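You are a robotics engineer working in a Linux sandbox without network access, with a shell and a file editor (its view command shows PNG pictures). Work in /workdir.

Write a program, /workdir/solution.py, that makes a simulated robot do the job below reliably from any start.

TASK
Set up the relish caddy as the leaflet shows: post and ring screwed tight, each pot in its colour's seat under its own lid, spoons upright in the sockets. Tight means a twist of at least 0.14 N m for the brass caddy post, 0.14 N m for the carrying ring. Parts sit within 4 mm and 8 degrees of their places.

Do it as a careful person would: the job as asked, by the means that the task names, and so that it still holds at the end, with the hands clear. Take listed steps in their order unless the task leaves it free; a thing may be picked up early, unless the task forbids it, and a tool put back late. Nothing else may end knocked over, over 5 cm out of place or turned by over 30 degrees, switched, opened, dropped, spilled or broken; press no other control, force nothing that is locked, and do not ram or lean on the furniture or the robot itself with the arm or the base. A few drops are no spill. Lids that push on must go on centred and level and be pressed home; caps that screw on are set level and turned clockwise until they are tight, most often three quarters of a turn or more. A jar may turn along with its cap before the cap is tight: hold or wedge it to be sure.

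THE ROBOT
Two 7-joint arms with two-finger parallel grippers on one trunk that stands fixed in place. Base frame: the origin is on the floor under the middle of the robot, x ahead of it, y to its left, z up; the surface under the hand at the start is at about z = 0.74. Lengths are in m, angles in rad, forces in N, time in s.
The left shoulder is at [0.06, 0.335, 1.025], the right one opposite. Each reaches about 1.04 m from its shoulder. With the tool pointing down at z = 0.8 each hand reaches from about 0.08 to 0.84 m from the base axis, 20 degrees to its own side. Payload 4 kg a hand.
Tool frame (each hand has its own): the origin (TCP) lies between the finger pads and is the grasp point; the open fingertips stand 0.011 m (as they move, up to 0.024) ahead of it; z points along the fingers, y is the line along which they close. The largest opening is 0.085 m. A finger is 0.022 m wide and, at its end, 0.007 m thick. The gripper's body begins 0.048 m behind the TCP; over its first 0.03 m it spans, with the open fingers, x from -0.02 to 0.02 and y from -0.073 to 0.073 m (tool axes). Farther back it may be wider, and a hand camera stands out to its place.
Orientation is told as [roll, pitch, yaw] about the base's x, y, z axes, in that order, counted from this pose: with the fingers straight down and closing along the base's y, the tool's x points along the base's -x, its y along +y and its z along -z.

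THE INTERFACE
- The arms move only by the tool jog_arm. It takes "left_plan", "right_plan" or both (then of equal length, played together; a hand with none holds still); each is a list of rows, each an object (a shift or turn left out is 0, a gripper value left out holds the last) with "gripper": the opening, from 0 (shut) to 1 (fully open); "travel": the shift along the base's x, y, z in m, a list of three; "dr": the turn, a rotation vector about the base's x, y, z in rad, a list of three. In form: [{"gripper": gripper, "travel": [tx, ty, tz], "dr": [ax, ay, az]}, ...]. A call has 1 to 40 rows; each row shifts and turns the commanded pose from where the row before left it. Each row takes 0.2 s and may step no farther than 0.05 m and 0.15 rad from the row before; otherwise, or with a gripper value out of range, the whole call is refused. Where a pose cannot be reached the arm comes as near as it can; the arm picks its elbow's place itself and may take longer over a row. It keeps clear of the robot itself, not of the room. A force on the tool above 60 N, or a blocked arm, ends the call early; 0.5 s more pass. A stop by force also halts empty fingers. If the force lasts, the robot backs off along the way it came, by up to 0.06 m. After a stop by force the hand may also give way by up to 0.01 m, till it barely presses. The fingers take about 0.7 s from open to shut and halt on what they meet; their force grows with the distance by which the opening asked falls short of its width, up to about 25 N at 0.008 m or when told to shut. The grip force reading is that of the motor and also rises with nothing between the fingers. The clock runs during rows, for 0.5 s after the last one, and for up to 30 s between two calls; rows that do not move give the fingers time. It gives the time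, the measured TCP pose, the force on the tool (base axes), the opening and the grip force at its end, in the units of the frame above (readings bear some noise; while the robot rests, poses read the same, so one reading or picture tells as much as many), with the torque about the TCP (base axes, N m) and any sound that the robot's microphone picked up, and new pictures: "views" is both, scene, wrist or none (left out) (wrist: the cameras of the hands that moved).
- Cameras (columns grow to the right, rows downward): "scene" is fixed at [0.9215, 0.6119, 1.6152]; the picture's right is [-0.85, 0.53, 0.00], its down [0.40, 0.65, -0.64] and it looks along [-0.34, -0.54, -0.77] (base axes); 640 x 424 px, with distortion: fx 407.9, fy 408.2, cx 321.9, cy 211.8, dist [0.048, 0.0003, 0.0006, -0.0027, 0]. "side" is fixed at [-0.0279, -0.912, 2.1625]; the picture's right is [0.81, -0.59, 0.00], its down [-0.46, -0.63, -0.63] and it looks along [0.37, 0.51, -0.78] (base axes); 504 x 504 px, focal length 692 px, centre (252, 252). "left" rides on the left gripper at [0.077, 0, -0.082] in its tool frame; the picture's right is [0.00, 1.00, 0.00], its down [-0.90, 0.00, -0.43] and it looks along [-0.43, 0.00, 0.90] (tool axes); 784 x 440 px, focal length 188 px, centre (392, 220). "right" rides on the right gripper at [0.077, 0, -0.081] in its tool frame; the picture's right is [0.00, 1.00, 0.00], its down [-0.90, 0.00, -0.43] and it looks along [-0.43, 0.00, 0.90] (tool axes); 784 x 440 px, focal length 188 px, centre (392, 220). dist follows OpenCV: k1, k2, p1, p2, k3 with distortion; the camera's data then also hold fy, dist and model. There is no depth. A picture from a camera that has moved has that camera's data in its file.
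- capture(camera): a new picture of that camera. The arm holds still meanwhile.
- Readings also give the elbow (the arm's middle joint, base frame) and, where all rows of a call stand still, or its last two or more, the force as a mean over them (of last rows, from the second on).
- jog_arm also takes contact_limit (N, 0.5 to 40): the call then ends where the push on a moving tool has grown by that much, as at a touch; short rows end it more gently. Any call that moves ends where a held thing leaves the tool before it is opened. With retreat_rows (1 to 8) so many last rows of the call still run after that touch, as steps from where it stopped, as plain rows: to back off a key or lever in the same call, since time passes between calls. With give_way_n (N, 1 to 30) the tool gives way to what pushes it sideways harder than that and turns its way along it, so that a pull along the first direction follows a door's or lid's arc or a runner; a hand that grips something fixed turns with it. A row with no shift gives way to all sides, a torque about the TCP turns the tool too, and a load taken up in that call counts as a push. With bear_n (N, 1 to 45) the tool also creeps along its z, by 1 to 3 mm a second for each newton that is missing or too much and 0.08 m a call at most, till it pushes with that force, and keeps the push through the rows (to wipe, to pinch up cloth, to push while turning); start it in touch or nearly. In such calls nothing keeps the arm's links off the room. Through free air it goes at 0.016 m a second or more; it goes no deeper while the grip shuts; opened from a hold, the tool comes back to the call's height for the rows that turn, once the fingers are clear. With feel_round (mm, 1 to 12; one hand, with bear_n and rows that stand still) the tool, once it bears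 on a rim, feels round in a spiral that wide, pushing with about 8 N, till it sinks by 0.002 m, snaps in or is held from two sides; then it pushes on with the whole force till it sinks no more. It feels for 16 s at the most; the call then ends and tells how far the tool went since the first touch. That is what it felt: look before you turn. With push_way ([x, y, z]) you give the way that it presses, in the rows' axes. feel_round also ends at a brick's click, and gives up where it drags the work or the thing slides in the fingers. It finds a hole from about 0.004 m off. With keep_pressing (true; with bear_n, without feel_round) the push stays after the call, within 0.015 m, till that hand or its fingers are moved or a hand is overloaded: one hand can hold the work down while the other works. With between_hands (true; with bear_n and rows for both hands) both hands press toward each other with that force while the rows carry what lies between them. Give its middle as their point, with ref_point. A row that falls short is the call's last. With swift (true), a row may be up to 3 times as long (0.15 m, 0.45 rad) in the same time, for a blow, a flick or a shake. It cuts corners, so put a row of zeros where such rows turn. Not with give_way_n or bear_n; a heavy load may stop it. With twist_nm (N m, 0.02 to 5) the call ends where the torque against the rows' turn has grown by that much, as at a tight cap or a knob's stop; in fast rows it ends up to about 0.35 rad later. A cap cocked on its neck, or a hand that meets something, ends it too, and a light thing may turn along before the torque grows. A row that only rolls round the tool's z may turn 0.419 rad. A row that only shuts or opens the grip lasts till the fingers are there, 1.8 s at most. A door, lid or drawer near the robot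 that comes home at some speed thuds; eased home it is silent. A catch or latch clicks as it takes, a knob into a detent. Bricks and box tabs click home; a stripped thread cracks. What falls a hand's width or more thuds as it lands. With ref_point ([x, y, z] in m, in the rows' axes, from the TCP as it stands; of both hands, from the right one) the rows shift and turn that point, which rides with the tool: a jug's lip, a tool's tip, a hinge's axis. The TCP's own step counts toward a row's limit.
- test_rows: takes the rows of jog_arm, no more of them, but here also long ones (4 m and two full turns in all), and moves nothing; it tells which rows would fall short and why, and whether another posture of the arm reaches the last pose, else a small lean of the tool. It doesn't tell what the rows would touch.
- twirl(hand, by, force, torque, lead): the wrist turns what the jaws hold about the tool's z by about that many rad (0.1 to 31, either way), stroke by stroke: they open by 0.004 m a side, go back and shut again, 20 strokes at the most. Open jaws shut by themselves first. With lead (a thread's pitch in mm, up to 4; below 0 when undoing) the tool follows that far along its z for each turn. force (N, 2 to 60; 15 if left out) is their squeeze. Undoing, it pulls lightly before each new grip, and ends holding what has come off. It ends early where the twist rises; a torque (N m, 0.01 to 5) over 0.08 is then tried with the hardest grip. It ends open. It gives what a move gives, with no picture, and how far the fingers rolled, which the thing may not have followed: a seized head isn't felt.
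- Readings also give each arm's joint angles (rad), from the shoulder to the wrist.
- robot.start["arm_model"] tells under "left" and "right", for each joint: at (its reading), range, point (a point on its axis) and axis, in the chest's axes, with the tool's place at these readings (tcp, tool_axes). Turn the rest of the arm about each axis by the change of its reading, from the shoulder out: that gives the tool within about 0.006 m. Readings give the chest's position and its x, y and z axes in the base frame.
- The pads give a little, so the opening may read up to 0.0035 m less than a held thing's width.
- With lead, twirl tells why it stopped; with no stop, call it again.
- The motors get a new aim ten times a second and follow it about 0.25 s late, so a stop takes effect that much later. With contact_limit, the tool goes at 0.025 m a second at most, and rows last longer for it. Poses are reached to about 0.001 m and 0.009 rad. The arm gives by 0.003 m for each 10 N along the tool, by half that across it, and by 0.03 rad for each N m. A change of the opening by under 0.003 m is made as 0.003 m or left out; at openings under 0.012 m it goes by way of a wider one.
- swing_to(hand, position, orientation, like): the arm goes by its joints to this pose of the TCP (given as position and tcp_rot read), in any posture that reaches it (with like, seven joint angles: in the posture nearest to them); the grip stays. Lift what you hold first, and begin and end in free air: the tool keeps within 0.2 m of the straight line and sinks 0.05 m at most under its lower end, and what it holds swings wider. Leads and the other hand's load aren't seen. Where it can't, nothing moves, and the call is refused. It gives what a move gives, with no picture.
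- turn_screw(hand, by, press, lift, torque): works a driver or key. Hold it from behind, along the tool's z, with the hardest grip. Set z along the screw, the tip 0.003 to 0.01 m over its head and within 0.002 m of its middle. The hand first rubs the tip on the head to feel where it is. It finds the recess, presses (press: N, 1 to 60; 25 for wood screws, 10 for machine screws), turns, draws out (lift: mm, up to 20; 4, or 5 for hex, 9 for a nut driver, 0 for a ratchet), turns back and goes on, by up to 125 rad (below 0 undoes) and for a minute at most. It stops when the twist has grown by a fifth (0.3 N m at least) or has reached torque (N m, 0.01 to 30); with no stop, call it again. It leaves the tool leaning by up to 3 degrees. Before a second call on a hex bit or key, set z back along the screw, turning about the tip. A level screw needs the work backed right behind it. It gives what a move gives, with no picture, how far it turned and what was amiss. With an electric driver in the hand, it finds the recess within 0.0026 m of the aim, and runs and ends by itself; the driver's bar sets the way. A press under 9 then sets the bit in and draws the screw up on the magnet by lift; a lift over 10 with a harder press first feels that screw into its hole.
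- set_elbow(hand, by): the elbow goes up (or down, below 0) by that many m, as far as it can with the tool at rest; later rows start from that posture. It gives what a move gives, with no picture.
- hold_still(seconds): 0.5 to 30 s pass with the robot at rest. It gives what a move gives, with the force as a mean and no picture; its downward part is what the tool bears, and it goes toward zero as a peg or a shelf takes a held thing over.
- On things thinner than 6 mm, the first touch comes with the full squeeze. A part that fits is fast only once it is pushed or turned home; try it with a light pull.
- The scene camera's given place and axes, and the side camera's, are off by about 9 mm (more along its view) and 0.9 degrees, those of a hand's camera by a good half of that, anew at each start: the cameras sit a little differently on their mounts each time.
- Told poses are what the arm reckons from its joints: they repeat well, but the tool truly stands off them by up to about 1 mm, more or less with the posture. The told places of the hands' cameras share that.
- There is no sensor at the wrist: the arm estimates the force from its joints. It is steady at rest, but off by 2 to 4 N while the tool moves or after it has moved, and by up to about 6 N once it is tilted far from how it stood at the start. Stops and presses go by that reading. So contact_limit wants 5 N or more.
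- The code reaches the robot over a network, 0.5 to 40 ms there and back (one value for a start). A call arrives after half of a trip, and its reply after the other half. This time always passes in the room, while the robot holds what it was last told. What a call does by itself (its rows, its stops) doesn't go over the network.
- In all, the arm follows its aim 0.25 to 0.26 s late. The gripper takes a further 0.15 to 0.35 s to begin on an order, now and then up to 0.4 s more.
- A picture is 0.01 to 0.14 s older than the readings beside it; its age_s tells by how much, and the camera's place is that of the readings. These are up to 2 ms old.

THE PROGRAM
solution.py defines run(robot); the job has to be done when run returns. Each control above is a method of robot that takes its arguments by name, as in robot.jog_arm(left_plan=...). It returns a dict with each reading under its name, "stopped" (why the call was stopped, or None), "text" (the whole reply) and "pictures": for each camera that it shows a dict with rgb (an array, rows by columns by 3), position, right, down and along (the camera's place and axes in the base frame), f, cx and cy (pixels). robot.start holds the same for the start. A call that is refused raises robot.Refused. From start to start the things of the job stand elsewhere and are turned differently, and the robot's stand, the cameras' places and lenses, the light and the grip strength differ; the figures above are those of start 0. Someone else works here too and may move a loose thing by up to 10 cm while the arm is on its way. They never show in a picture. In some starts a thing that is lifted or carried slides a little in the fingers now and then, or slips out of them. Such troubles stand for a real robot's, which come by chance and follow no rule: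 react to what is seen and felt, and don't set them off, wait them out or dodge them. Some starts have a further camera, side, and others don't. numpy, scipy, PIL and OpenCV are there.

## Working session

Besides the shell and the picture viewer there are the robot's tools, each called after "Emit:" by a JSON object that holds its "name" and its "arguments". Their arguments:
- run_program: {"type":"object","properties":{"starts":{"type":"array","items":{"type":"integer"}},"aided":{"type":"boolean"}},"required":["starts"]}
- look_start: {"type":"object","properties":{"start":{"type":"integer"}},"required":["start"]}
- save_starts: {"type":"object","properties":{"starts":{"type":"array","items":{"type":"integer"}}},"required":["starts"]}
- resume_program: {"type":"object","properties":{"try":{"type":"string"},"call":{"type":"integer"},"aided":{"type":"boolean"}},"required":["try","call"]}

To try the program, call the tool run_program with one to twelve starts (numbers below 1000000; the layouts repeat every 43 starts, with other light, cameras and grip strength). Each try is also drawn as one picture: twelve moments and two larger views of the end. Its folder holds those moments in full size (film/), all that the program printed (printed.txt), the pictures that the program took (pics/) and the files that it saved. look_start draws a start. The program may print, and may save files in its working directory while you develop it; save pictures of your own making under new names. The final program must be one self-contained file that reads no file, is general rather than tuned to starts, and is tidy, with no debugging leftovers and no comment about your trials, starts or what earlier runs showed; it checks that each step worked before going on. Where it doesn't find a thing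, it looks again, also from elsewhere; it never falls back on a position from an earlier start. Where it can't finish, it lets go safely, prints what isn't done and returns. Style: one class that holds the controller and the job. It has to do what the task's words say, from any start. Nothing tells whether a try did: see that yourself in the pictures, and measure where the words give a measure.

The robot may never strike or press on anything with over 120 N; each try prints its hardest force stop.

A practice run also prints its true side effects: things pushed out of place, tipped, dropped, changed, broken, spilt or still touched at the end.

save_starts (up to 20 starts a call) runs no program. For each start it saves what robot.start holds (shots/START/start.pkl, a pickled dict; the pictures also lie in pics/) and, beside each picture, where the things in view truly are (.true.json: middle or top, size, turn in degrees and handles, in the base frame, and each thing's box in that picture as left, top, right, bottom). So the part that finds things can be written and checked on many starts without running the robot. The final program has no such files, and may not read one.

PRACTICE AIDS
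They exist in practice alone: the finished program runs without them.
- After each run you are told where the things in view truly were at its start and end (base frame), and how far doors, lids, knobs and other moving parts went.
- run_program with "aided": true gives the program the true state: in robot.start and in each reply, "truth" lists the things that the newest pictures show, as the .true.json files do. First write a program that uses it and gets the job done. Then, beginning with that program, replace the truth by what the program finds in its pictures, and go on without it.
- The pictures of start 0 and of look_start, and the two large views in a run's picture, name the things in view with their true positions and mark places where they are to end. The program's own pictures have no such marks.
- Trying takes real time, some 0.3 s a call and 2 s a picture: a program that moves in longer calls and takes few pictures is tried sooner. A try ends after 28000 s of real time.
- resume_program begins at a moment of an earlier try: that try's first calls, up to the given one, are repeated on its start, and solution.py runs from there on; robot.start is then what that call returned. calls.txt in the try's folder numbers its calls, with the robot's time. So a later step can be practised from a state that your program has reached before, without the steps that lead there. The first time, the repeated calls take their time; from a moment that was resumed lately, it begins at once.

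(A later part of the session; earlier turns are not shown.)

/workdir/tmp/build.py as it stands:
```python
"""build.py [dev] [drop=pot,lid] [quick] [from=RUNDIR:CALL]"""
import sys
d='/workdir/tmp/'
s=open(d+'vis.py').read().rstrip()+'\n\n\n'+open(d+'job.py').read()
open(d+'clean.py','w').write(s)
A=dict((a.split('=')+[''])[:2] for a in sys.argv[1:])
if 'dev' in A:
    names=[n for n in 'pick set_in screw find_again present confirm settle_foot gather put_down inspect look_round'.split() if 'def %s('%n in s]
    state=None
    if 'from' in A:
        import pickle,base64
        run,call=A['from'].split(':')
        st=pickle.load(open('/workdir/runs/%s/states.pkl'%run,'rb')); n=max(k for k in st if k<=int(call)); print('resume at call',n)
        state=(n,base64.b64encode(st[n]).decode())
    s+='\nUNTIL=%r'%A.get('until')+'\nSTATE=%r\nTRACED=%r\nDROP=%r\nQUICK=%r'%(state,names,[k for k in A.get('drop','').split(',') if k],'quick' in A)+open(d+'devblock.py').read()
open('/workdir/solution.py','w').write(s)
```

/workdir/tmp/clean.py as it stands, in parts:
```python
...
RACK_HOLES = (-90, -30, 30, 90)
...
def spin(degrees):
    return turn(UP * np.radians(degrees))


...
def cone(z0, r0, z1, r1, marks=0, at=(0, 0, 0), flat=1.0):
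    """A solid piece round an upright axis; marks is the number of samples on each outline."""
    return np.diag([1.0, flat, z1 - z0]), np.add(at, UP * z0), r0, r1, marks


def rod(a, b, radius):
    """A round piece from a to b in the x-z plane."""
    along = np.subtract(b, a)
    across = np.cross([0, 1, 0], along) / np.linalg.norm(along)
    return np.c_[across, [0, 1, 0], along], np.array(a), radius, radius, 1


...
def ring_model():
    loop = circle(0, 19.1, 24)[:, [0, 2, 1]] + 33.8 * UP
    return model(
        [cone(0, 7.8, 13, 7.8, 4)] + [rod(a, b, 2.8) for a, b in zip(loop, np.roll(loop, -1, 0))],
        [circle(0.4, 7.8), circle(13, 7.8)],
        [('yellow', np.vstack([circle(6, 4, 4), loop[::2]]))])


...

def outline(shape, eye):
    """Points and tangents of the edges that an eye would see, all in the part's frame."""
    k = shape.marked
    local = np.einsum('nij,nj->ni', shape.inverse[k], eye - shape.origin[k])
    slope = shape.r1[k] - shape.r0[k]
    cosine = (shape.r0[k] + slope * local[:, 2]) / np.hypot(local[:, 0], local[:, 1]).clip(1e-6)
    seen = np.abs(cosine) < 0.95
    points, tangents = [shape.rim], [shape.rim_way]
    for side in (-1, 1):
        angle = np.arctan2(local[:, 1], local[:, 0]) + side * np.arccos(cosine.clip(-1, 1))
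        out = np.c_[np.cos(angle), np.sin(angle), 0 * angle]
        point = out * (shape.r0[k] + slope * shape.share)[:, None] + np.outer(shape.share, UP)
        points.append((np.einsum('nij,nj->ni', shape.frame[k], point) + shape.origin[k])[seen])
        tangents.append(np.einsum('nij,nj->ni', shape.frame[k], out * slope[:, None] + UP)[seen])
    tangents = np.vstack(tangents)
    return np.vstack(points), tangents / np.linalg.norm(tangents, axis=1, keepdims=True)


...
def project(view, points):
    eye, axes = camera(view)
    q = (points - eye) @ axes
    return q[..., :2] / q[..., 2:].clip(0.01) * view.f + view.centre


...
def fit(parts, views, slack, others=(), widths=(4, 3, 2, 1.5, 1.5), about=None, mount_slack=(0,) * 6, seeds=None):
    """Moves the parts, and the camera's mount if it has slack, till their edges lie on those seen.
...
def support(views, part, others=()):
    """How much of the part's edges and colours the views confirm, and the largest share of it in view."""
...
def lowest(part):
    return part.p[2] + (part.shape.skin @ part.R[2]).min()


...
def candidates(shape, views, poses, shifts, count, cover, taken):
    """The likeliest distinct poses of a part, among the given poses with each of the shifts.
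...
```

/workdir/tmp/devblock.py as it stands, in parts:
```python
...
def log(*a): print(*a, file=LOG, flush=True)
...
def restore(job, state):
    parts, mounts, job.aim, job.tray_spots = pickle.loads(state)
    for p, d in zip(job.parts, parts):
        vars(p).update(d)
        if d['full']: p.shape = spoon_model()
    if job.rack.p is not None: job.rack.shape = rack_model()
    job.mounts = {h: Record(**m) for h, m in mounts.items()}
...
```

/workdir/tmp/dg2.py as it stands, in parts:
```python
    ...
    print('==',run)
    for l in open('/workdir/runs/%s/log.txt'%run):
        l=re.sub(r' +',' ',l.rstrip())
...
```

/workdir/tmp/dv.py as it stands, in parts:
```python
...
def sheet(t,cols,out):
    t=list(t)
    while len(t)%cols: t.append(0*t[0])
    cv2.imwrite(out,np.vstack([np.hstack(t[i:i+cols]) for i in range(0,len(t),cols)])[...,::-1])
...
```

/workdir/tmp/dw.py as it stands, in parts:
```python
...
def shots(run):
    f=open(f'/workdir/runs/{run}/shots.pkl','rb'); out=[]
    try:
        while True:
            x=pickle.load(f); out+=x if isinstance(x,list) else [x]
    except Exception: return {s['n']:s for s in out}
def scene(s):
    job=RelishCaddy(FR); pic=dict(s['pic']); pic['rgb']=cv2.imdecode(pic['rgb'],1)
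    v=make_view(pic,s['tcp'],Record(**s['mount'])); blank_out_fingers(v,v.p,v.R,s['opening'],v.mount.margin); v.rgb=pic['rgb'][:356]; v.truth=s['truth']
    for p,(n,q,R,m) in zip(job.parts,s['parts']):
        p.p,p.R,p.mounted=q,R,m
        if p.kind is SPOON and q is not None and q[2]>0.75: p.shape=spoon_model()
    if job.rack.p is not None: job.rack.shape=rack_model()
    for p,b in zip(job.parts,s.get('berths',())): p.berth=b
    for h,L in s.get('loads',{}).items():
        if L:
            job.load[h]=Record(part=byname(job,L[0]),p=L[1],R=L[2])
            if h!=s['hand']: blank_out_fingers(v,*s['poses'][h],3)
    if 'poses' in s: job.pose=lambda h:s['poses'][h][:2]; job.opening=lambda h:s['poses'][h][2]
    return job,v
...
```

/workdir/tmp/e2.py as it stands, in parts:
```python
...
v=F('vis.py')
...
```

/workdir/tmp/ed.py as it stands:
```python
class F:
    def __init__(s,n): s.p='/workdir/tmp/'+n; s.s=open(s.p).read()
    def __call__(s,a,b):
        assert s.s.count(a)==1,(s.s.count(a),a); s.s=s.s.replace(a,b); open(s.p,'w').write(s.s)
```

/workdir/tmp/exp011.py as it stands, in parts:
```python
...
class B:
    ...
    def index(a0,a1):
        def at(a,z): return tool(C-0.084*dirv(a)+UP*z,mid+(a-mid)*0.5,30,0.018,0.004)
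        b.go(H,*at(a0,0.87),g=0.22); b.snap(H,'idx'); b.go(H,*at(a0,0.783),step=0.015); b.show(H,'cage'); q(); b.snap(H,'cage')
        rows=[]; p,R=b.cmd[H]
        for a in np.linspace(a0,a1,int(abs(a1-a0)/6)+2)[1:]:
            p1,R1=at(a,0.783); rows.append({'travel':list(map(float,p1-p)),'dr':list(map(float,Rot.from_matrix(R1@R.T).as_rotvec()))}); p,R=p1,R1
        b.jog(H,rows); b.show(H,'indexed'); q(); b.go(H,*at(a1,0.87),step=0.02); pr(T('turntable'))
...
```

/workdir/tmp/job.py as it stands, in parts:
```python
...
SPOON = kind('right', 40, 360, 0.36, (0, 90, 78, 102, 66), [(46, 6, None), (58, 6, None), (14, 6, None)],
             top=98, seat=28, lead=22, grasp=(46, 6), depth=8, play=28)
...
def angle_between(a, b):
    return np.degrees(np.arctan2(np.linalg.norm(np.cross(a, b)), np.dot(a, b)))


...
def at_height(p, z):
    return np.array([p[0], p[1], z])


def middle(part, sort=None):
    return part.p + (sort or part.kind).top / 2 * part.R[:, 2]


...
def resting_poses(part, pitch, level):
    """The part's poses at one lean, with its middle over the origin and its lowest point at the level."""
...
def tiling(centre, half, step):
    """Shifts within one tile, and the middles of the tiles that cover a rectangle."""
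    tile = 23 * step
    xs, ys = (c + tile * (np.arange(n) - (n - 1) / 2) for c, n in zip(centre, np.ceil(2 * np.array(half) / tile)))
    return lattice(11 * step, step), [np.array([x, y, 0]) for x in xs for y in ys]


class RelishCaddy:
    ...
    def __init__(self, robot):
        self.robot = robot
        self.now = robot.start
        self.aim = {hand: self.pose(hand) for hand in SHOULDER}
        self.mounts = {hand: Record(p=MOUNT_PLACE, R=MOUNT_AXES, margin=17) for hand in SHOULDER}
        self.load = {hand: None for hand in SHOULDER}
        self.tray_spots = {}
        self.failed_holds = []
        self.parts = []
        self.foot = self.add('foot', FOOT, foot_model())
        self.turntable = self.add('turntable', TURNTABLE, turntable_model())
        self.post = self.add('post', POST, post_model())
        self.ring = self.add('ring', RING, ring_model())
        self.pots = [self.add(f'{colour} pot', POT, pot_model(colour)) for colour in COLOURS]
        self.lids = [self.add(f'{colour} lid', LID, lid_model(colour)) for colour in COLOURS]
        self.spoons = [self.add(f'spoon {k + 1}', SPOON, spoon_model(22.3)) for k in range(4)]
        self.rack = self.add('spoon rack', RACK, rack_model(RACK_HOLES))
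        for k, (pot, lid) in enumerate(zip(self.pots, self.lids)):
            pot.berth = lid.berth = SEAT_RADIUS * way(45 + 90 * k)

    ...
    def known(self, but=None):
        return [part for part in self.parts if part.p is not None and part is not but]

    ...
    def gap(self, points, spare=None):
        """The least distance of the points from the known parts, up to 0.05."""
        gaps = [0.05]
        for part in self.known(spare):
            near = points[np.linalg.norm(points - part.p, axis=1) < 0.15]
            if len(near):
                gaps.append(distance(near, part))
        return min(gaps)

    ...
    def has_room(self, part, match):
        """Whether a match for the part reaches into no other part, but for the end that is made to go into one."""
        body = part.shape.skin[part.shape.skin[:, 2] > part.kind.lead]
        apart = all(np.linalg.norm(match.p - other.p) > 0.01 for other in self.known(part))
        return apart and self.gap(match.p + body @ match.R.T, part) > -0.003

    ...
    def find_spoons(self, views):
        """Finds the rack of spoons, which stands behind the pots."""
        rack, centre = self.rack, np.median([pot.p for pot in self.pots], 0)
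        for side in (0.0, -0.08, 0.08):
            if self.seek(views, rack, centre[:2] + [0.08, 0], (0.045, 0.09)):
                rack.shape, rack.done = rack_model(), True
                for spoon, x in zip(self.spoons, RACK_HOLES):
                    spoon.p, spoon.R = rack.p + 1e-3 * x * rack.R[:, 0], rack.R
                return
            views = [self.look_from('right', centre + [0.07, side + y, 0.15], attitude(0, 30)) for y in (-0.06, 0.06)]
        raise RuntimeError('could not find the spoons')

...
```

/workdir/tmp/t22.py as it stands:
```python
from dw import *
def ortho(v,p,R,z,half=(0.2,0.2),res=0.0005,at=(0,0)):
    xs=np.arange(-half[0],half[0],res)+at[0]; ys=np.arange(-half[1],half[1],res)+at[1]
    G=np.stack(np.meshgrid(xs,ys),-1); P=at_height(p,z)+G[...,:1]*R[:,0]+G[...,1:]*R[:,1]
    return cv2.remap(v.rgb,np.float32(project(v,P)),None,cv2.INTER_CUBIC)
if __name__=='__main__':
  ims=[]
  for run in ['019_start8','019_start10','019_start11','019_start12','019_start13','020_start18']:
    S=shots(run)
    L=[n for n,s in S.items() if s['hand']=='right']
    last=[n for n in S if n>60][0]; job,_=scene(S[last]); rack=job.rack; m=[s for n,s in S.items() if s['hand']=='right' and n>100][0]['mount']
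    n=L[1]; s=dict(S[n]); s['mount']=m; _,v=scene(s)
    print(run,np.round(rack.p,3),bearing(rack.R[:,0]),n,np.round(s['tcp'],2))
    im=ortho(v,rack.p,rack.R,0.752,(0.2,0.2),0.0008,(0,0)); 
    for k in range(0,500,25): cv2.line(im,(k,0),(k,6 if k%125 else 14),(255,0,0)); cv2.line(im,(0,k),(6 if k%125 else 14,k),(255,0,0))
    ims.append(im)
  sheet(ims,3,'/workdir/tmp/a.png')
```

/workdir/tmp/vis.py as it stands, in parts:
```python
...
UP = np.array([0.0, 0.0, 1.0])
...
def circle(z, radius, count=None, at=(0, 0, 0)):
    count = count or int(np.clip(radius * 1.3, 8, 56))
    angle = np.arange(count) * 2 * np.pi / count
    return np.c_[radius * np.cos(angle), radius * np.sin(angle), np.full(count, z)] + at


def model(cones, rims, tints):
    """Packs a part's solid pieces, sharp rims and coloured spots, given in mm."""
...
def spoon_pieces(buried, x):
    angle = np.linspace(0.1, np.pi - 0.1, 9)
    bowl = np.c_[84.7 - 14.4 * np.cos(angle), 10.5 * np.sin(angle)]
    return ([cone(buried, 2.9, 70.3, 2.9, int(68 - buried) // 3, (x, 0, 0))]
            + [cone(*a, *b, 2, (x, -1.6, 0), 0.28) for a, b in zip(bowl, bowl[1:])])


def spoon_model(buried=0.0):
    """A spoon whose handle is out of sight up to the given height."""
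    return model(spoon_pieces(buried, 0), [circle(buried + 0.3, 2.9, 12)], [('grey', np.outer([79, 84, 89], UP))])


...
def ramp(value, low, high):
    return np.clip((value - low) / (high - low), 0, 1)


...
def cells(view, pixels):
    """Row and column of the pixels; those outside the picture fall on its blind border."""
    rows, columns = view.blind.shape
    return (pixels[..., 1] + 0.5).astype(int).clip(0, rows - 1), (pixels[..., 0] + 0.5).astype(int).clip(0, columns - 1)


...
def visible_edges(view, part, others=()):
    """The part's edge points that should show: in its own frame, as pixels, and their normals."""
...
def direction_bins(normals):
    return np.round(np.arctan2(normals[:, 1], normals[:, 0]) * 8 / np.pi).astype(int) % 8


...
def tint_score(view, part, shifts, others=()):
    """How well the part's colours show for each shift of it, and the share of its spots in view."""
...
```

Emit:
{"name": "run_program", "arguments": {"starts": [28,29,31,33,34,36], "aided": true}}

```text
start 28: the program ran to its end; ended at 797 s after 453 calls; force stops 0; side effects: none; picture: runs/023_start28/film.png
truly, at the start (base frame, m): caddy foot middle [0.611, 0.03, 0.773], turned -63.0 degrees; caddy turntable middle [0.654, 0.384, 0.761], turned -50.0 degrees; red relish pot middle [0.68, -0.298, 0.771], turned -90.0 degrees; red pot lid middle [0.59, -0.222, 0.759], turned -90.0 degrees; green relish pot middle [0.68, -0.146, 0.771], turned -90.0 degrees; green pot lid middle [0.59, -0.374, 0.759], turned -90.0 degrees; yellow relish pot middle [0.68, -0.374, 0.771], turned -90.0 degrees; yellow pot lid middle [0.59, -0.146, 0.759], turned -90.0 degrees; blue relish pot middle [0.68, -0.222, 0.771], turned -90.0 degrees; blue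 pot lid middle [0.59, -0.298, 0.759], turned -90.0 degrees; relish spoon middle [0.762, -0.17, 0.793], turned -90.0 degrees; relish spoon middle [0.762, -0.23, 0.793], turned -90.0 degrees; relish spoon middle [0.762, -0.29, 0.793], turned -90.0 degrees; relish spoon middle [0.762, -0.35, 0.793], turned -90.0 degrees; brass caddy post middle [0.743, 0.242, 0.791], turned -85.0 degrees; carrying ring middle [0.593, 0.228, 0.771], turned -85.0 degrees
truly, at the end (base frame, m): caddy foot middle [0.611, 0.03, 0.773], turned -63.0 degrees; caddy turntable middle [0.611, 0.03, 0.777], turned -114.0 degrees; red relish pot middle [0.589, 0.087, 0.795], turned -161.0 degrees; red pot lid middle [0.588, 0.087, 0.831], turned -160.0 degrees; green relish pot middle [0.555, 0.008, 0.795], turned -71.0 degrees; green pot lid middle [0.556, 0.008, 0.831], turned -70.0 degrees; yellow relish pot middle [0.633, -0.025, 0.795], turned 22.0 degrees; yellow pot lid middle [0.634, -0.025, 0.831], turned 24.0 degrees; blue relish pot middle [0.668, 0.053, 0.795], turned 111.0 degrees; blue pot lid middle [0.667, 0.054, 0.831], turned 112.0 degrees; relish spoon middle [0.823, -0.2, 0.743], turned -175.0 degrees; relish spoon middle [0.782, -0.09, 0.753], turned -7.0 degrees; relish spoon middle [0.831, -0.292, 0.752], turned 83.0 degrees; relish spoon middle [0.826, -0.22, 0.753], turned 66.0 degrees; brass caddy post middle [0.611, 0.03, 0.847], turned 175.0 degrees; carrying ring middle [0.611, 0.03, 0.917], turned 110.0 degrees
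The caddy is set up.
real 998 cpu 56 MB 265

start 29: the program ran to its end; ended at 809 s after 458 calls; force stops 0; side effects: none; picture: runs/023_start29/film.png
truly, at the start (base frame, m): caddy foot middle [0.632, 0.072, 0.773], turned 33.0 degrees; caddy turntable middle [0.611, 0.402, 0.761], turned -57.0 degrees; red relish pot middle [0.633, -0.255, 0.771], turned -90.0 degrees; red pot lid middle [0.543, -0.179, 0.759], turned -90.0 degrees; green relish pot middle [0.633, -0.103, 0.771], turned -90.0 degrees; green pot lid middle [0.544, -0.331, 0.759], turned -90.0 degrees; yellow relish pot middle [0.634, -0.331, 0.771], turned -90.0 degrees; yellow pot lid middle [0.543, -0.103, 0.759], turned -90.0 degrees; blue relish pot middle [0.633, -0.179, 0.771], turned -90.0 degrees; blue pot lid middle [0.543, -0.255, 0.759], turned -90.0 degrees; relish spoon middle [0.715, -0.127, 0.793], turned -90.0 degrees; relish spoon middle [0.715, -0.187, 0.793], turned -90.0 degrees; relish spoon middle [0.716, -0.247, 0.793], turned -90.0 degrees; relish spoon middle [0.716, -0.307, 0.793], turned -90.0 degrees; brass caddy post middle [0.681, 0.25, 0.791], turned -92.0 degrees; carrying ring middle [0.531, 0.255, 0.771], turned -92.0 degrees
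truly, at the end (base frame, m): caddy foot middle [0.632, 0.072, 0.773], turned 33.0 degrees; caddy turntable middle [0.632, 0.073, 0.777], turned -112.0 degrees; red relish pot middle [0.607, 0.129, 0.795], turned -158.0 degrees; red pot lid middle [0.606, 0.128, 0.831], turned -156.0 degrees; green relish pot middle [0.577, 0.049, 0.795], turned -67.0 degrees; green pot lid middle [0.578, 0.049, 0.831], turned -67.0 degrees; yellow relish pot middle [0.656, 0.018, 0.795], turned 24.0 degrees; yellow pot lid middle [0.656, 0.019, 0.831], turned 26.0 degrees; blue relish pot middle [0.687, 0.097, 0.795], turned 113.0 degrees; blue pot lid middle [0.686, 0.098, 0.831], turned 115.0 degrees; relish spoon middle [0.774, -0.134, 0.743], turned -1.0 degrees; relish spoon middle [0.798, -0.26, 0.743], turned -20.0 degrees; relish spoon middle [0.791, -0.3, 0.751], turned 68.0 degrees; relish spoon middle [0.629, -0.045, 0.743], turned -98.0 degrees; brass caddy post middle [0.632, 0.072, 0.847], turned 168.0 degrees; carrying ring middle [0.632, 0.072, 0.917], turned 110.0 degrees
The caddy is set up.
real 971 cpu 56 MB 265

start 31: the program ran to its end; ended at 808 s after 464 calls; force stops 0; side effects: none; picture: runs/023_start31/film.png
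truly, at the start (base frame, m): caddy foot middle [0.672, 0.099, 0.773], turned -80.0 degrees; caddy turntable middle [0.654, 0.419, 0.761], turned -51.0 degrees; red relish pot middle [0.683, -0.226, 0.771], turned -90.0 degrees; red pot lid middle [0.593, -0.15, 0.759], turned -90.0 degrees; green relish pot middle [0.682, -0.074, 0.771], turned -90.0 degrees; green pot lid middle [0.594, -0.302, 0.759], turned -90.0 degrees; yellow relish pot middle [0.684, -0.302, 0.771], turned -90.0 degrees; yellow pot lid middle [0.592, -0.074, 0.759], turned -90.0 degrees; blue relish pot middle [0.683, -0.15, 0.771], turned -90.0 degrees; blue pot lid middle [0.593, -0.226, 0.759], turned -90.0 degrees; relish spoon middle [0.765, -0.097, 0.793], turned -90.0 degrees; relish spoon middle [0.765, -0.157, 0.793], turned -90.0 degrees; relish spoon middle [0.765, -0.217, 0.793], turned -90.0 degrees; relish spoon middle [0.766, -0.277, 0.793], turned -90.0 degrees; brass caddy post middle [0.738, 0.274, 0.791], turned -86.0 degrees; carrying ring middle [0.588, 0.265, 0.771], turned -86.0 degrees
truly, at the end (base frame, m): caddy foot middle [0.672, 0.099, 0.773], turned -80.0 degrees; caddy turntable middle [0.672, 0.1, 0.777], turned -112.0 degrees; red relish pot middle [0.648, 0.156, 0.795], turned -158.0 degrees; red pot lid middle [0.647, 0.156, 0.831], turned -157.0 degrees; green relish pot middle [0.617, 0.076, 0.795], turned -44.0 degrees; green pot lid middle [0.618, 0.076, 0.831], turned -64.0 degrees; yellow relish pot middle [0.696, 0.045, 0.795], turned 26.0 degrees; yellow pot lid middle [0.696, 0.046, 0.831], turned 27.0 degrees; blue relish pot middle [0.728, 0.124, 0.795], turned 113.0 degrees; blue pot lid middle [0.727, 0.125, 0.831], turned 115.0 degrees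; relish spoon middle [0.838, -0.096, 0.751], turned 62.0 degrees; relish spoon middle [0.807, -0.148, 0.759], turned 105.0 degrees; relish spoon middle [0.851, -0.203, 0.743], turned -126.0 degrees; relish spoon middle [0.841, -0.274, 0.751], turned -101.0 degrees; brass caddy post middle [0.672, 0.099, 0.847], turned 173.0 degrees; carrying ring middle [0.672, 0.099, 0.917], turned 110.0 degrees
The caddy is set up.
real 992 cpu 57 MB 265

start 33: the program ran to its end; ended at 797 s after 455 calls; force stops 0; side effects: none; picture: runs/023_start33/film.png
truly, at the start (base frame, m): caddy foot middle [0.584, 0.126, 0.773], turned 13.0 degrees; caddy turntable middle [0.614, 0.47, 0.761], turned -55.0 degrees; red relish pot middle [0.63, -0.198, 0.771], turned -90.0 degrees; red pot lid middle [0.54, -0.122, 0.759], turned -90.0 degrees; green relish pot middle [0.63, -0.046, 0.771], turned -90.0 degrees; green pot lid middle [0.54, -0.274, 0.759], turned -90.0 degrees; yellow relish pot middle [0.63, -0.274, 0.771], turned -90.0 degrees; yellow pot lid middle [0.54, -0.046, 0.759], turned -90.0 degrees; blue relish pot middle [0.63, -0.122, 0.771], turned -90.0 degrees; blue pot lid middle [0.54, -0.198, 0.759], turned -90.0 degrees; relish spoon middle [0.712, -0.07, 0.793], turned -90.0 degrees; relish spoon middle [0.712, -0.13, 0.793], turned -90.0 degrees; relish spoon middle [0.712, -0.19, 0.793], turned -90.0 degrees; relish spoon middle [0.712, -0.25, 0.793], turned -90.0 degrees; brass caddy post middle [0.688, 0.32, 0.791], turned -90.0 degrees; carrying ring middle [0.538, 0.321, 0.771], turned -90.0 degrees
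truly, at the end (base frame, m): caddy foot middle [0.584, 0.126, 0.773], turned 13.0 degrees; caddy turntable middle [0.584, 0.127, 0.777], turned -107.0 degrees; red relish pot middle [0.555, 0.18, 0.795], turned -154.0 degrees; red pot lid middle [0.553, 0.179, 0.831], turned -152.0 degrees; green relish pot middle [0.531, 0.098, 0.795], turned -64.0 degrees; green pot lid middle [0.532, 0.098, 0.831], turned -61.0 degrees; yellow relish pot middle [0.613, 0.074, 0.795], turned 31.0 degrees; yellow pot lid middle [0.613, 0.075, 0.831], turned 32.0 degrees; blue relish pot middle [0.637, 0.156, 0.795], turned 118.0 degrees; blue pot lid middle [0.636, 0.156, 0.831], turned 121.0 degrees; relish spoon middle [0.673, -0.035, 0.747], turned 86.0 degrees; relish spoon middle [0.835, -0.182, 0.743], turned -113.0 degrees; relish spoon middle [0.839, -0.203, 0.747], turned -55.0 degrees; relish spoon middle [0.896, -0.243, 0.743], turned -142.0 degrees; brass caddy post middle [0.584, 0.126, 0.847], turned 170.0 degrees; carrying ring middle [0.584, 0.126, 0.917], turned 110.0 degrees
The caddy is set up.
real 994 cpu 57 MB 265

start 34: the program ran to its end; ended at 783 s after 452 calls; force stops 0; side effects: none; picture: runs/023_start34/film.png
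truly, at the start (base frame, m): caddy foot middle [0.624, 0.129, 0.773], turned 102.0 degrees; caddy turntable middle [0.67, 0.499, 0.761], turned -54.0 degrees; red relish pot middle [0.68, -0.198, 0.771], turned -90.0 degrees; red pot lid middle [0.59, -0.122, 0.759], turned -90.0 degrees; green relish pot middle [0.68, -0.046, 0.771], turned -90.0 degrees; green pot lid middle [0.59, -0.274, 0.759], turned -90.0 degrees; yellow relish pot middle [0.68, -0.274, 0.771], turned -90.0 degrees; yellow pot lid middle [0.59, -0.046, 0.759], turned -90.0 degrees; blue relish pot middle [0.68, -0.122, 0.771], turned -90.0 degrees; blue pot lid middle [0.59, -0.198, 0.759], turned -90.0 degrees; relish spoon middle [0.762, -0.07, 0.793], turned -90.0 degrees; relish spoon middle [0.762, -0.13, 0.793], turned -90.0 degrees; relish spoon middle [0.762, -0.19, 0.793], turned -90.0 degrees; relish spoon middle [0.762, -0.25, 0.793], turned -90.0 degrees; brass caddy post middle [0.746, 0.35, 0.791], turned -89.0 degrees; carrying ring middle [0.596, 0.348, 0.771], turned -89.0 degrees
truly, at the end (base frame, m): caddy foot middle [0.624, 0.129, 0.773], turned 102.0 degrees; caddy turntable middle [0.624, 0.13, 0.777], turned -109.0 degrees; red relish pot middle [0.596, 0.184, 0.795], turned -149.0 degrees; red pot lid middle [0.595, 0.184, 0.831], turned -153.0 degrees; green relish pot middle [0.571, 0.102, 0.795], turned -65.0 degrees; green pot lid middle [0.572, 0.102, 0.831], turned -63.0 degrees; yellow relish pot middle [0.652, 0.076, 0.795], turned 28.0 degrees; yellow pot lid middle [0.652, 0.077, 0.831], turned 34.0 degrees; blue relish pot middle [0.678, 0.158, 0.795], turned 117.0 degrees; blue pot lid middle [0.677, 0.158, 0.831], turned 119.0 degrees; relish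 spoon middle [0.814, -0.055, 0.743], turned -177.0 degrees; relish spoon middle [0.754, 0.056, 0.743], turned 133.0 degrees; relish spoon middle [0.848, -0.198, 0.75], turned -94.0 degrees; relish spoon middle [0.921, -0.312, 0.743], turned 93.0 degrees; brass caddy post middle [0.624, 0.129, 0.847], turned 171.0 degrees; carrying ring middle [0.624, 0.129, 0.917], turned 110.0 degrees
The caddy is set up.
real 960 cpu 58 MB 264

start 36: the program ran to its end; ended at 809 s after 470 calls; force stops 0; side effects: none; picture: runs/023_start36/film.png
truly, at the start (base frame, m): caddy foot middle [0.618, 0.136, 0.773], turned 72.0 degrees; caddy turntable middle [0.62, 0.47, 0.761], turned -54.0 degrees; red relish pot middle [0.632, -0.205, 0.771], turned -91.0 degrees; red pot lid middle [0.543, -0.128, 0.759], turned -91.0 degrees; green relish pot middle [0.633, -0.053, 0.771], turned -91.0 degrees; green pot lid middle [0.541, -0.28, 0.759], turned -91.0 degrees; yellow relish pot middle [0.631, -0.281, 0.771], turned -91.0 degrees; yellow pot lid middle [0.543, -0.052, 0.759], turned -91.0 degrees; blue relish pot middle [0.633, -0.129, 0.771], turned -91.0 degrees; blue pot lid middle [0.542, -0.204, 0.759], turned -91.0 degrees; relish spoon middle [0.715, -0.078, 0.793], turned -91.0 degrees; relish spoon middle [0.715, -0.138, 0.793], turned -91.0 degrees; relish spoon middle [0.714, -0.198, 0.793], turned -91.0 degrees; relish spoon middle [0.714, -0.258, 0.793], turned -91.0 degrees; brass caddy post middle [0.697, 0.321, 0.791], turned -89.0 degrees; carrying ring middle [0.547, 0.319, 0.771], turned -89.0 degrees
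truly, at the end (base frame, m): caddy foot middle [0.618, 0.136, 0.773], turned 72.0 degrees; caddy turntable middle [0.618, 0.136, 0.777], turned -108.0 degrees; red relish pot middle [0.59, 0.19, 0.795], turned -156.0 degrees; red pot lid middle [0.589, 0.19, 0.831], turned -154.0 degrees; green relish pot middle [0.565, 0.108, 0.795], turned -65.0 degrees; green pot lid middle [0.565, 0.109, 0.831], turned -64.0 degrees; yellow relish pot middle [0.646, 0.083, 0.795], turned 29.0 degrees; yellow pot lid middle [0.646, 0.084, 0.831], turned 31.0 degrees; blue relish pot middle [0.671, 0.165, 0.795], turned 117.0 degrees; blue pot lid middle [0.671, 0.166, 0.831], turned 119.0 degrees; relish spoon middle [0.662, 0.073, 0.743], turned -63.0 degrees; relish spoon middle [0.569, 0.052, 0.743], turned -113.0 degrees; relish spoon middle [0.881, -0.266, 0.743], turned -158.0 degrees; relish spoon middle [0.785, -0.239, 0.751], turned -93.0 degrees; brass caddy post middle [0.618, 0.136, 0.847], turned 170.0 degrees; carrying ring middle [0.618, 0.136, 0.917], turned 110.0 degrees
The caddy is set up.
real 1013 cpu 60 MB 274
```

```bash
cd /workdir/tmp; cat > samp.py <<'E'
from dw import *
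import re,glob,ast
def samples(pat='023*'):
    for d in sorted(glob.glob('/workdir/runs/'+pat)):
        run=d.split('/')[-1]
        for l in open(d+'/log.txt'):
            if 'SAMPLE' in l:
                l=re.sub(r'np.float64\(([^)]*)\)',r'\1',l)
                m=re.search(r'SAMPLE (\[.*?\]) (\[.*?\]) (\{.*\})',l); yield run,*map(ast.literal_eval,m.groups())
def pair(S,n):
    ks=sorted(k for k in S if k<=n)[-2:]; out=[scene(S[k]) for k in ks]; return out[1][0],[o[1] for o in out]
E
cat > t25.py <<'E'
from samp import *
ims=[];last=None
for i,(run,ns,lp,T) in enumerate(samples()):
    if run!=last: S=shots(run); last=run
    print(i,run[4:],ns,lp,T['centre'],T['tilt'],T['yaw'])
    for n in (ns[1],ns[3]):
        job,vs=pair(S,n); v=vs[0]; u=project(v,np.array(T['centre'])); k=2.0
        M=np.array([[k,0,100-k*u[0]],[0,k,100-k*u[1]]]); im=cv2.warpAffine(v.rgb,M,(200,200),flags=cv2.INTER_CUBIC); cv2.putText(im,str(i),(2,12),0,.45,(255,0,255)); ims.append(im)
sheet(ims,8,'a.png')
E
python3 t25.py; grep -h "out of reach\|RESET\|SHORT" ../runs/023*/log.txt | cut -c1-200 | head
```

```text
0 start28 [365, 369, 373, 377] [0.759, -0.17, 0.879] [0.826, -0.199, 0.743] 90 -173.0
1 start28 [390, 394, 398, 402] [0.61, -0.08, 0.879] [0.782, -0.09, 0.753] 104 -7.0
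2 start28 [415, 419, 423, 427] [0.699, -0.209, 0.879] [0.831, -0.292, 0.752] 101 83.0
3 start28 [440, 444, 448, 452] [0.642, -0.154, 0.879] [0.826, -0.22, 0.753] 102 66.0
4 start29 [370, 374, 378, 382] [0.698, -0.11, 0.879] [0.774, -0.134, 0.743] 89 -1.0
5 start29 [395, 399, 403, 407] [0.687, -0.147, 0.878] [0.797, -0.261, 0.743] 90 -19.0
6 start29 [420, 424, 428, 432] [0.703, -0.225, 0.879] [0.791, -0.3, 0.751] 100 68.0
7 start29 [445, 449, 453, 457] [0.598, -0.006, 0.863] [0.629, -0.045, 0.743] 90 -98.0
8 start31 [376, 380, 384, 388] [0.729, -0.064, 0.88] [0.832, -0.108, 0.752] 100 55.0
9 start31 [401, 405, 409, 413] [0.766, -0.156, 0.88] [0.838, -0.096, 0.751] 100 62.0
10 start31 [426, 430, 434, 438] [0.719, -0.13, 0.879] [0.807, -0.148, 0.759] 109 105.0
11 start31 [451, 455, 459, 463] [0.755, -0.255, 0.879] [0.851, -0.203, 0.743] 90 -126.0
12 start33 [367, 371, 375, 379] [0.616, 0.003, 0.879] [0.673, -0.035, 0.747] 90 86.0
13 start33 [392, 396, 400, 404] [0.644, -0.052, 0.879] [0.836, -0.178, 0.743] 90 -113.0
14 start33 [417, 421, 425, 429] [0.712, -0.19, 0.88] [0.839, -0.203, 0.747] 85 -56.0
15 start33 [442, 446, 450, 454] [0.664, -0.159, 0.879] [0.896, -0.243, 0.743] 90 -142.0
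16 start34 [364, 368, 372, 376] [0.699, -0.025, 0.879] [0.813, -0.055, 0.743] 90 -177.0
17 start34 [389, 393, 397, 401] [0.613, 0.032, 0.879] [0.754, 0.056, 0.743] 90 133.0
18 start34 [414, 418, 422, 426] [0.76, -0.19, 0.879] [0.848, -0.198, 0.75] 99 -94.0
19 start34 [439, 443, 447, 451] [0.715, -0.163, 0.88] [0.921, -0.312, 0.743] 90 93.0
20 start36 [382, 386, 390, 394] [0.591, 0.056, 0.879] [0.662, 0.073, 0.743] 90 -63.0
21 start36 [407, 411, 415, 419] [0.591, 0.057, 0.863] [0.569, 0.052, 0.743] 90 -113.0
22 start36 [432, 436, 440, 444] [0.669, -0.105, 0.879] [0.881, -0.266, 0.743] 90 -158.0
23 start36 [457, 461, 465, 469] [0.678, -0.169, 0.879] [0.785, -0.239, 0.751] 101 -93.0
266 479s   RESET right [0.97, 0.686, 0.742, 2.175, 1.253, -0.22, 1.375] pick
268 485s   RESET done True [-1.002, 0.548, -1.545, 1.67, 0.548, 1.473, 2.543]
```

View /workdir/tmp/a.png

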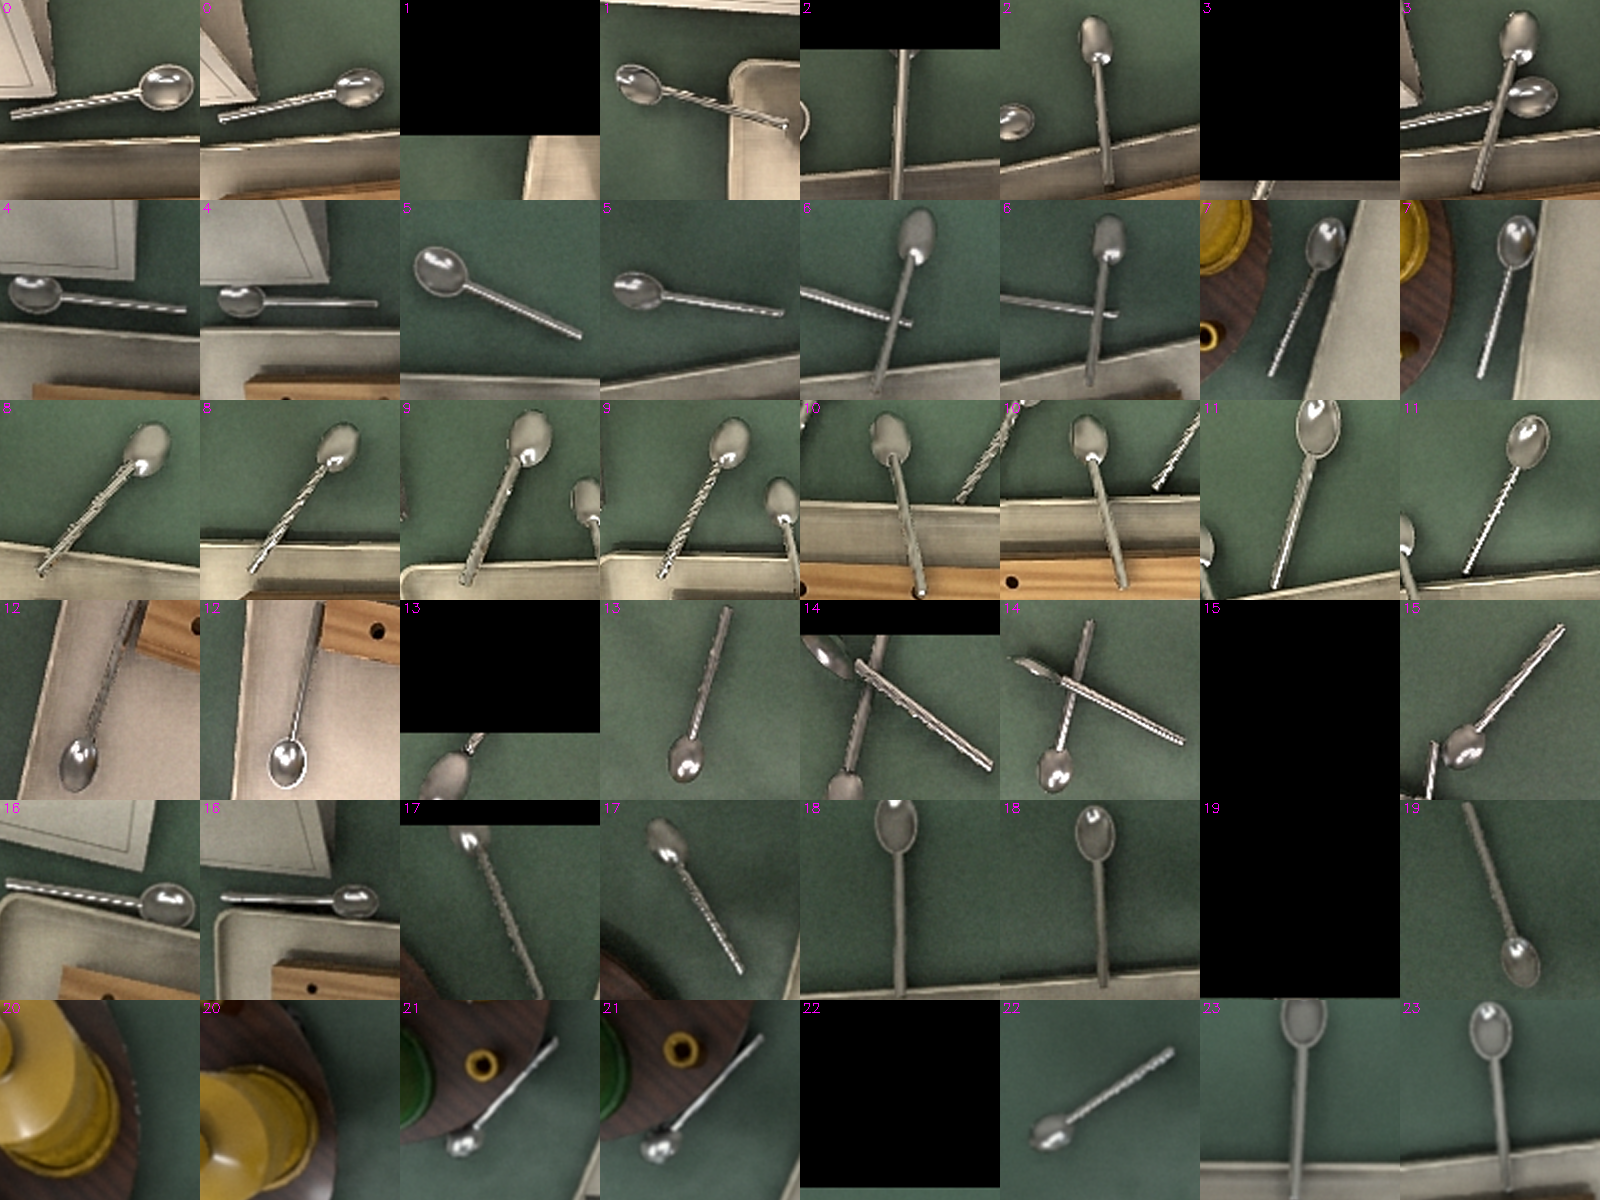

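```bash
cd /workdir/tmp; python3 - <<'E'
from ed import F
v=F('vis.py')
v('''def model(cones, rims, tints):
    """Packs a part's solid pieces, sharp rims and coloured spots, given in mm."""''','''def model(cones, rims, tints, cuts=()):
    """Packs a part's solid pieces, sharp rims and coloured spots, given in mm.

    cuts are heights that divide it into sections, each of which has to be seen for a match to count.
    """''')
v('''        skin=np.vstack(ends) * 1e-3,''','''        skin=np.vstack(ends) * 1e-3, cuts=np.multiply(cuts, 1e-3),''')
v('''def spoon_model(buried=0.0):
    """A spoon whose handle is out of sight up to the given height."""
    return model(spoon_pieces(buried, 0), [circle(buried + 0.3, 2.9, 12)], [('grey', np.outer([79, 84, 89], UP))])
''','''def spoon_model(buried=0.0, cuts=()):
    """A spoon whose handle is out of sight up to the given height."""
    tints = [('grey', np.outer([79, 84, 89], UP))]
    return model(spoon_pieces(buried, 0), [circle(buried + 0.3, 2.9, 12)], tints, cuts)
''')
v('''def rough_score(views, part, shifts, cover):
    """A tolerant measure of how well edges and colours agree with the views, for each shift of the part."""
    score, weight = np.zeros(len(shifts)), np.zeros(len(shifts))
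''','''def sections(shape, local):
    """For each point of a part, a row that is one at the section that it lies in."""
    return np.eye(len(shape.cuts) + 1)[np.digitize(local[:, 2], shape.cuts)]


def rough_score(views, part, shifts, cover):
    """A tolerant measure of how well edges and colours agree with the views, for each shift of the part."""
    score, weight = np.zeros((2, len(shifts), len(part.shape.cuts) + 1))
''')
v('''        shown = ~view.blind[where]
        strength = (view.soft_edges[(direction_bins(normals[every]), *where)] * shown).mean(1) / 255
        score += strength * (0.3 + tint_score(view, part, shifts)[0])
        weight += shown.mean(1)
    return score / (weight + 0.3)
''','''        shown, member = ~view.blind[where], sections(part.shape, local[every])
        member /= member.sum(0).clip(1)
        strength = (view.soft_edges[(direction_bins(normals[every]), *where)] * shown) @ member / 255
        score += strength * (0.3 + tint_score(view, part, shifts)[0][:, None])
        weight += shown @ member
    return (score / (weight + 0.3)).min(1)
''')
v('''    sums, most = np.zeros(3), 0.0
    for view in views:
        _, pixels, normals = visible_edges(view, part, others)
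''','''    found, tried = np.zeros((2, len(part.shape.cuts) + 1))
    tints, shares = [], []
    for view in views:
        local, pixels, normals = visible_edges(view, part, others)
''')
v('''        share = shown.sum() / len(visible_edges(view, part)[0])
        pixels, normals = pixels[shown], normals[shown]
''','''        member = sections(part.shape, local[shown]) / len(visible_edges(view, part)[0])
        pixels, normals = pixels[shown], normals[shown]
''')
v('''        edges = np.mean(strength * ramp(np.abs(offset), 1.6, 0.6)) / 255
        sums += share * np.array([edges, tint_score(view, part, np.zeros((1, 3)), others)[0][0], 1])
        most = max(most, share)
    edges, tint = sums[:2] / max(sums[2], 1e-6)
''','''        found += strength * ramp(np.abs(offset), 1.6, 0.6) @ member / 255
        tried += member.sum(0)
        tints.append(tint_score(view, part, np.zeros((1, 3)), others)[0][0])
        shares.append(member.sum())
    edges = (found / tried.clip(0.12 * len(part.shape.cuts) / 2 + 1e-6)).min()
    tint, most = np.dot(tints, shares) / max(sum(shares), 1e-6), max(shares, default=0.0)
''')
v('''def rack_model(spoons=()):
    """The wooden rack, with spoons at the given places along it."""''','''def tray_model():
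    """The rim of the tray of pots, as seen from the spoon rack that stands on it."""
    corners = np.array([[-153.5, 42, 0], [153.5, 42, 0], [153.5, -233, 0], [-153.5, -233, 0]])
    bars = [bar(a + z * UP, b + z * UP, 2) for a, b in zip(corners, np.roll(corners, -1, 0)) for z in (0, 4, 8)]
    return model(bars, [circle(0, 1)], [])


def rack_model(spoons=()):
    """The wooden rack, with spoons at the given places along it."""''')
E
cat > t23.py <<'E'
from t22 import *
for run in ['019_start13','019_start8','019_start10']:
    S=shots(run); job,_=scene(S[[n for n in S if n>60][0]]); rack=job.rack; m=[s for n,s in S.items() if s['hand']=='right' and n>100][0]['mount']
    for n in [n for n,s in S.items() if s['hand']=='right'][:7]:
        s=dict(S[n]); s['mount']=m; _,v=scene(s)
        ys=np.arange(-0.26,-0.21,0.0005); G=np.stack(np.meshgrid(ys,np.linspace(-.12,.12,25)),-1)
        P=at_height(rack.p,0.754)+G[...,1:]*rack.R[:,0]+G[...,:1]*rack.R[:,1]; u=project(v,P)
        if v.blind[cells(v,u)].mean()>0.3: continue
        pr=np.median(cv2.remap(v.rgb,np.float32(u),None,cv2.INTER_CUBIC)[...,0],0).astype(float); d=pr[4:-4]*2-pr[:-8]-pr[8:]
        print(run,n,round(ys[4+d.argmax()]*1000,1),end=' | ')
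    print()
E
python3 t23.py
```

```text
019_start13 3 -236.0 | 019_start13 5 -235.5 | 019_start13 9 -236.0 | 019_start13 11 -236.0 | 
019_start8 5 -236.0 | 019_start8 9 -236.0 | 019_start8 11 -235.5 | 
019_start10 3 -236.0 | 019_start10 5 -236.0 | 019_start10 9 -236.0 | 019_start10 11 -236.0 | 
```

```bash
cd /workdir/tmp; python3 - <<'E'
from ed import F
v=F('vis.py')
s=v.s
a=s.index('def tray_model'); b=s.index('def outline(')
v(s[a:b],'''def rack_pieces():
    return [cone(0, 12, 21.6, 12, at=(x, 0, 0)) for x in np.linspace(-104, 104, 19)]


def rack_model():
    """The wooden rack with its spoons."""
    corners = np.array([[-115, -12, 22], [115, -12, 22], [115, 12, 22], [-115, 12, 22], [-115, -12, 22]])
    rim = np.vstack([np.linspace(a, b, int(np.linalg.norm(b - a) / 5), False) for a, b in zip(corners, corners[1:])])
    return model(rack_pieces() + [piece for x in RACK_HOLES for piece in spoon_pieces(22, x)], [rim],
                 [('grey', [[x, 0, z] for x in RACK_HOLES for z in (80, 88)])])


def tray_model():
    """The bare rack, and the rim of the tray that it stands on, as things to keep clear of."""
    corners = np.array([[-153.5, 42, 0], [153.5, 42, 0], [153.5, -236, 0], [-153.5, -236, 0], [-153.5, 42, 0]])
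    rim = [rod(a + z * UP, b + z * UP, 2, UP) for a, b in zip(corners, corners[1:]) for z in (0, 4, 8)]
    return model(rack_pieces() + rim, [circle(0, 1)], [])


''')
v('''def rod(a, b, radius):
    """A round piece from a to b in the x-z plane."""
    along = np.subtract(b, a)
    across = np.cross([0, 1, 0], along) / np.linalg.norm(along)
    return np.c_[across, [0, 1, 0], along], np.array(a), radius, radius, 1
''','''def rod(a, b, radius, normal):
    """A round piece from a to b in a plane with the given normal."""
    along = np.subtract(b, a)
    return np.c_[np.cross(normal, along) / np.linalg.norm(along), normal, along], np.array(a), radius, radius, 1
''')
v('rod(a, b, 2.8)','rod(a, b, 2.8, (0, 1, 0))')
e=F('job.py')
e('''rack_model(RACK_HOLES))''','''rack_model())''')
e('''                rack.shape, rack.done = rack_model(), True
                for spoon, x in zip(self.spoons, RACK_HOLES):
                    spoon.p, spoon.R = rack.p + 1e-3 * x * rack.R[:, 0], rack.R
''','''                for spoon, x in zip(self.spoons, RACK_HOLES):
                    spoon.p, spoon.R = rack.p + 1e-3 * x * rack.R[:, 0], rack.R
                rack.shape, rack.done = tray_model(), True
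                rack.R = rack.R if (centre - rack.p) @ rack.R[:, 1] < 0 else spin(180) @ rack.R
''')
e('''            near = points[np.linalg.norm(points - part.p, axis=1) < 0.15]''','''            near = points[np.linalg.norm(points - part.p, axis=1) < np.linalg.norm(part.shape.skin, axis=1).max() + 0.05]''')
F('dw.py')('job.rack.shape=rack_model()','job.rack.shape=tray_model()')
F('devblock.py')('job.rack.shape = rack_model()','job.rack.shape = tray_model()')
E
python3 build.py
cat > t26.py <<'E'
from samp import *
import clean
last=None; which=int(sys.argv[1]); lo,hi=map(int,sys.argv[2:4])
for i,(run,ns,lp,T) in enumerate(samples()):
    if not lo<=i<hi: continue
    if run!=last: S=shots(run); last=run
    job,vs=pair(S,ns[which]); part=[s for s in job.spoons if s.p is None][-1]; part.shape=spoon_model(0,(35,70))
    lying=[np.array(t['centre']) for t in vs[0].truth+vs[1].truth if t['name']=='relish spoon' and t['tilt']>20]+[np.array(T['centre'])]
    centre=np.array(lp if which<2 else T['centre']); t0=time.time()
    shifts,tiles=tiling(centre[:2],(0.13,0.13),0.002); res=[]
    for pitch,level in [(90,.741),(101,.741),(79,.743)]:
        poses=[(tile+p,R) for p,R in resting_poses(part,pitch,level) for tile in tiles]
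        for k,g in enumerate(candidates(part.shape,vs,poses,shifts,10,[],[])):
            fit([g],vs,[0.01,0.01,0.008,0.2,0.2,0.2],job.known(part),widths=(5,4,3,2,1.5,1.5)); sc=support(vs,g,job.known(part))
            c=middle(g,SPOON); d=min(np.linalg.norm(c-l) for l in lying); mine=np.linalg.norm(c-T['centre'])
            res.append((sc.merit,d,mine,pitch,k,lowest(g),angle_between(g.R[:,2],UP),sc.share,job.has_room(part,g),sc.tint))
    good=max([r for r in res if r[2]<0.006],default=None); bad=max([r for r in res if r[1]>0.012],default=None)
    f=lambda r:'-' if r is None else '%.2f d%.0f p%d k%d low%.3f tilt%.0f sh%.2f %s t%.2f'%(r[0],r[1]*1e3,*r[3:])
    print(i,'off%.2f'%np.linalg.norm((centre-T['centre'])[:2]),'| T',f(good),'| F',f(bad),'%.0fs'%(time.time()-t0),flush=True)
E
(python3 t26.py 3 0 24 > o1.txt &  python3 t26.py 2 0 24 > o2.txt; wait); cat o1.txt; echo; cat o2.txt
```

```text
Still running in the background as job /tmp/bash_jobs.1000/18428efece32 (pid 29334).
```

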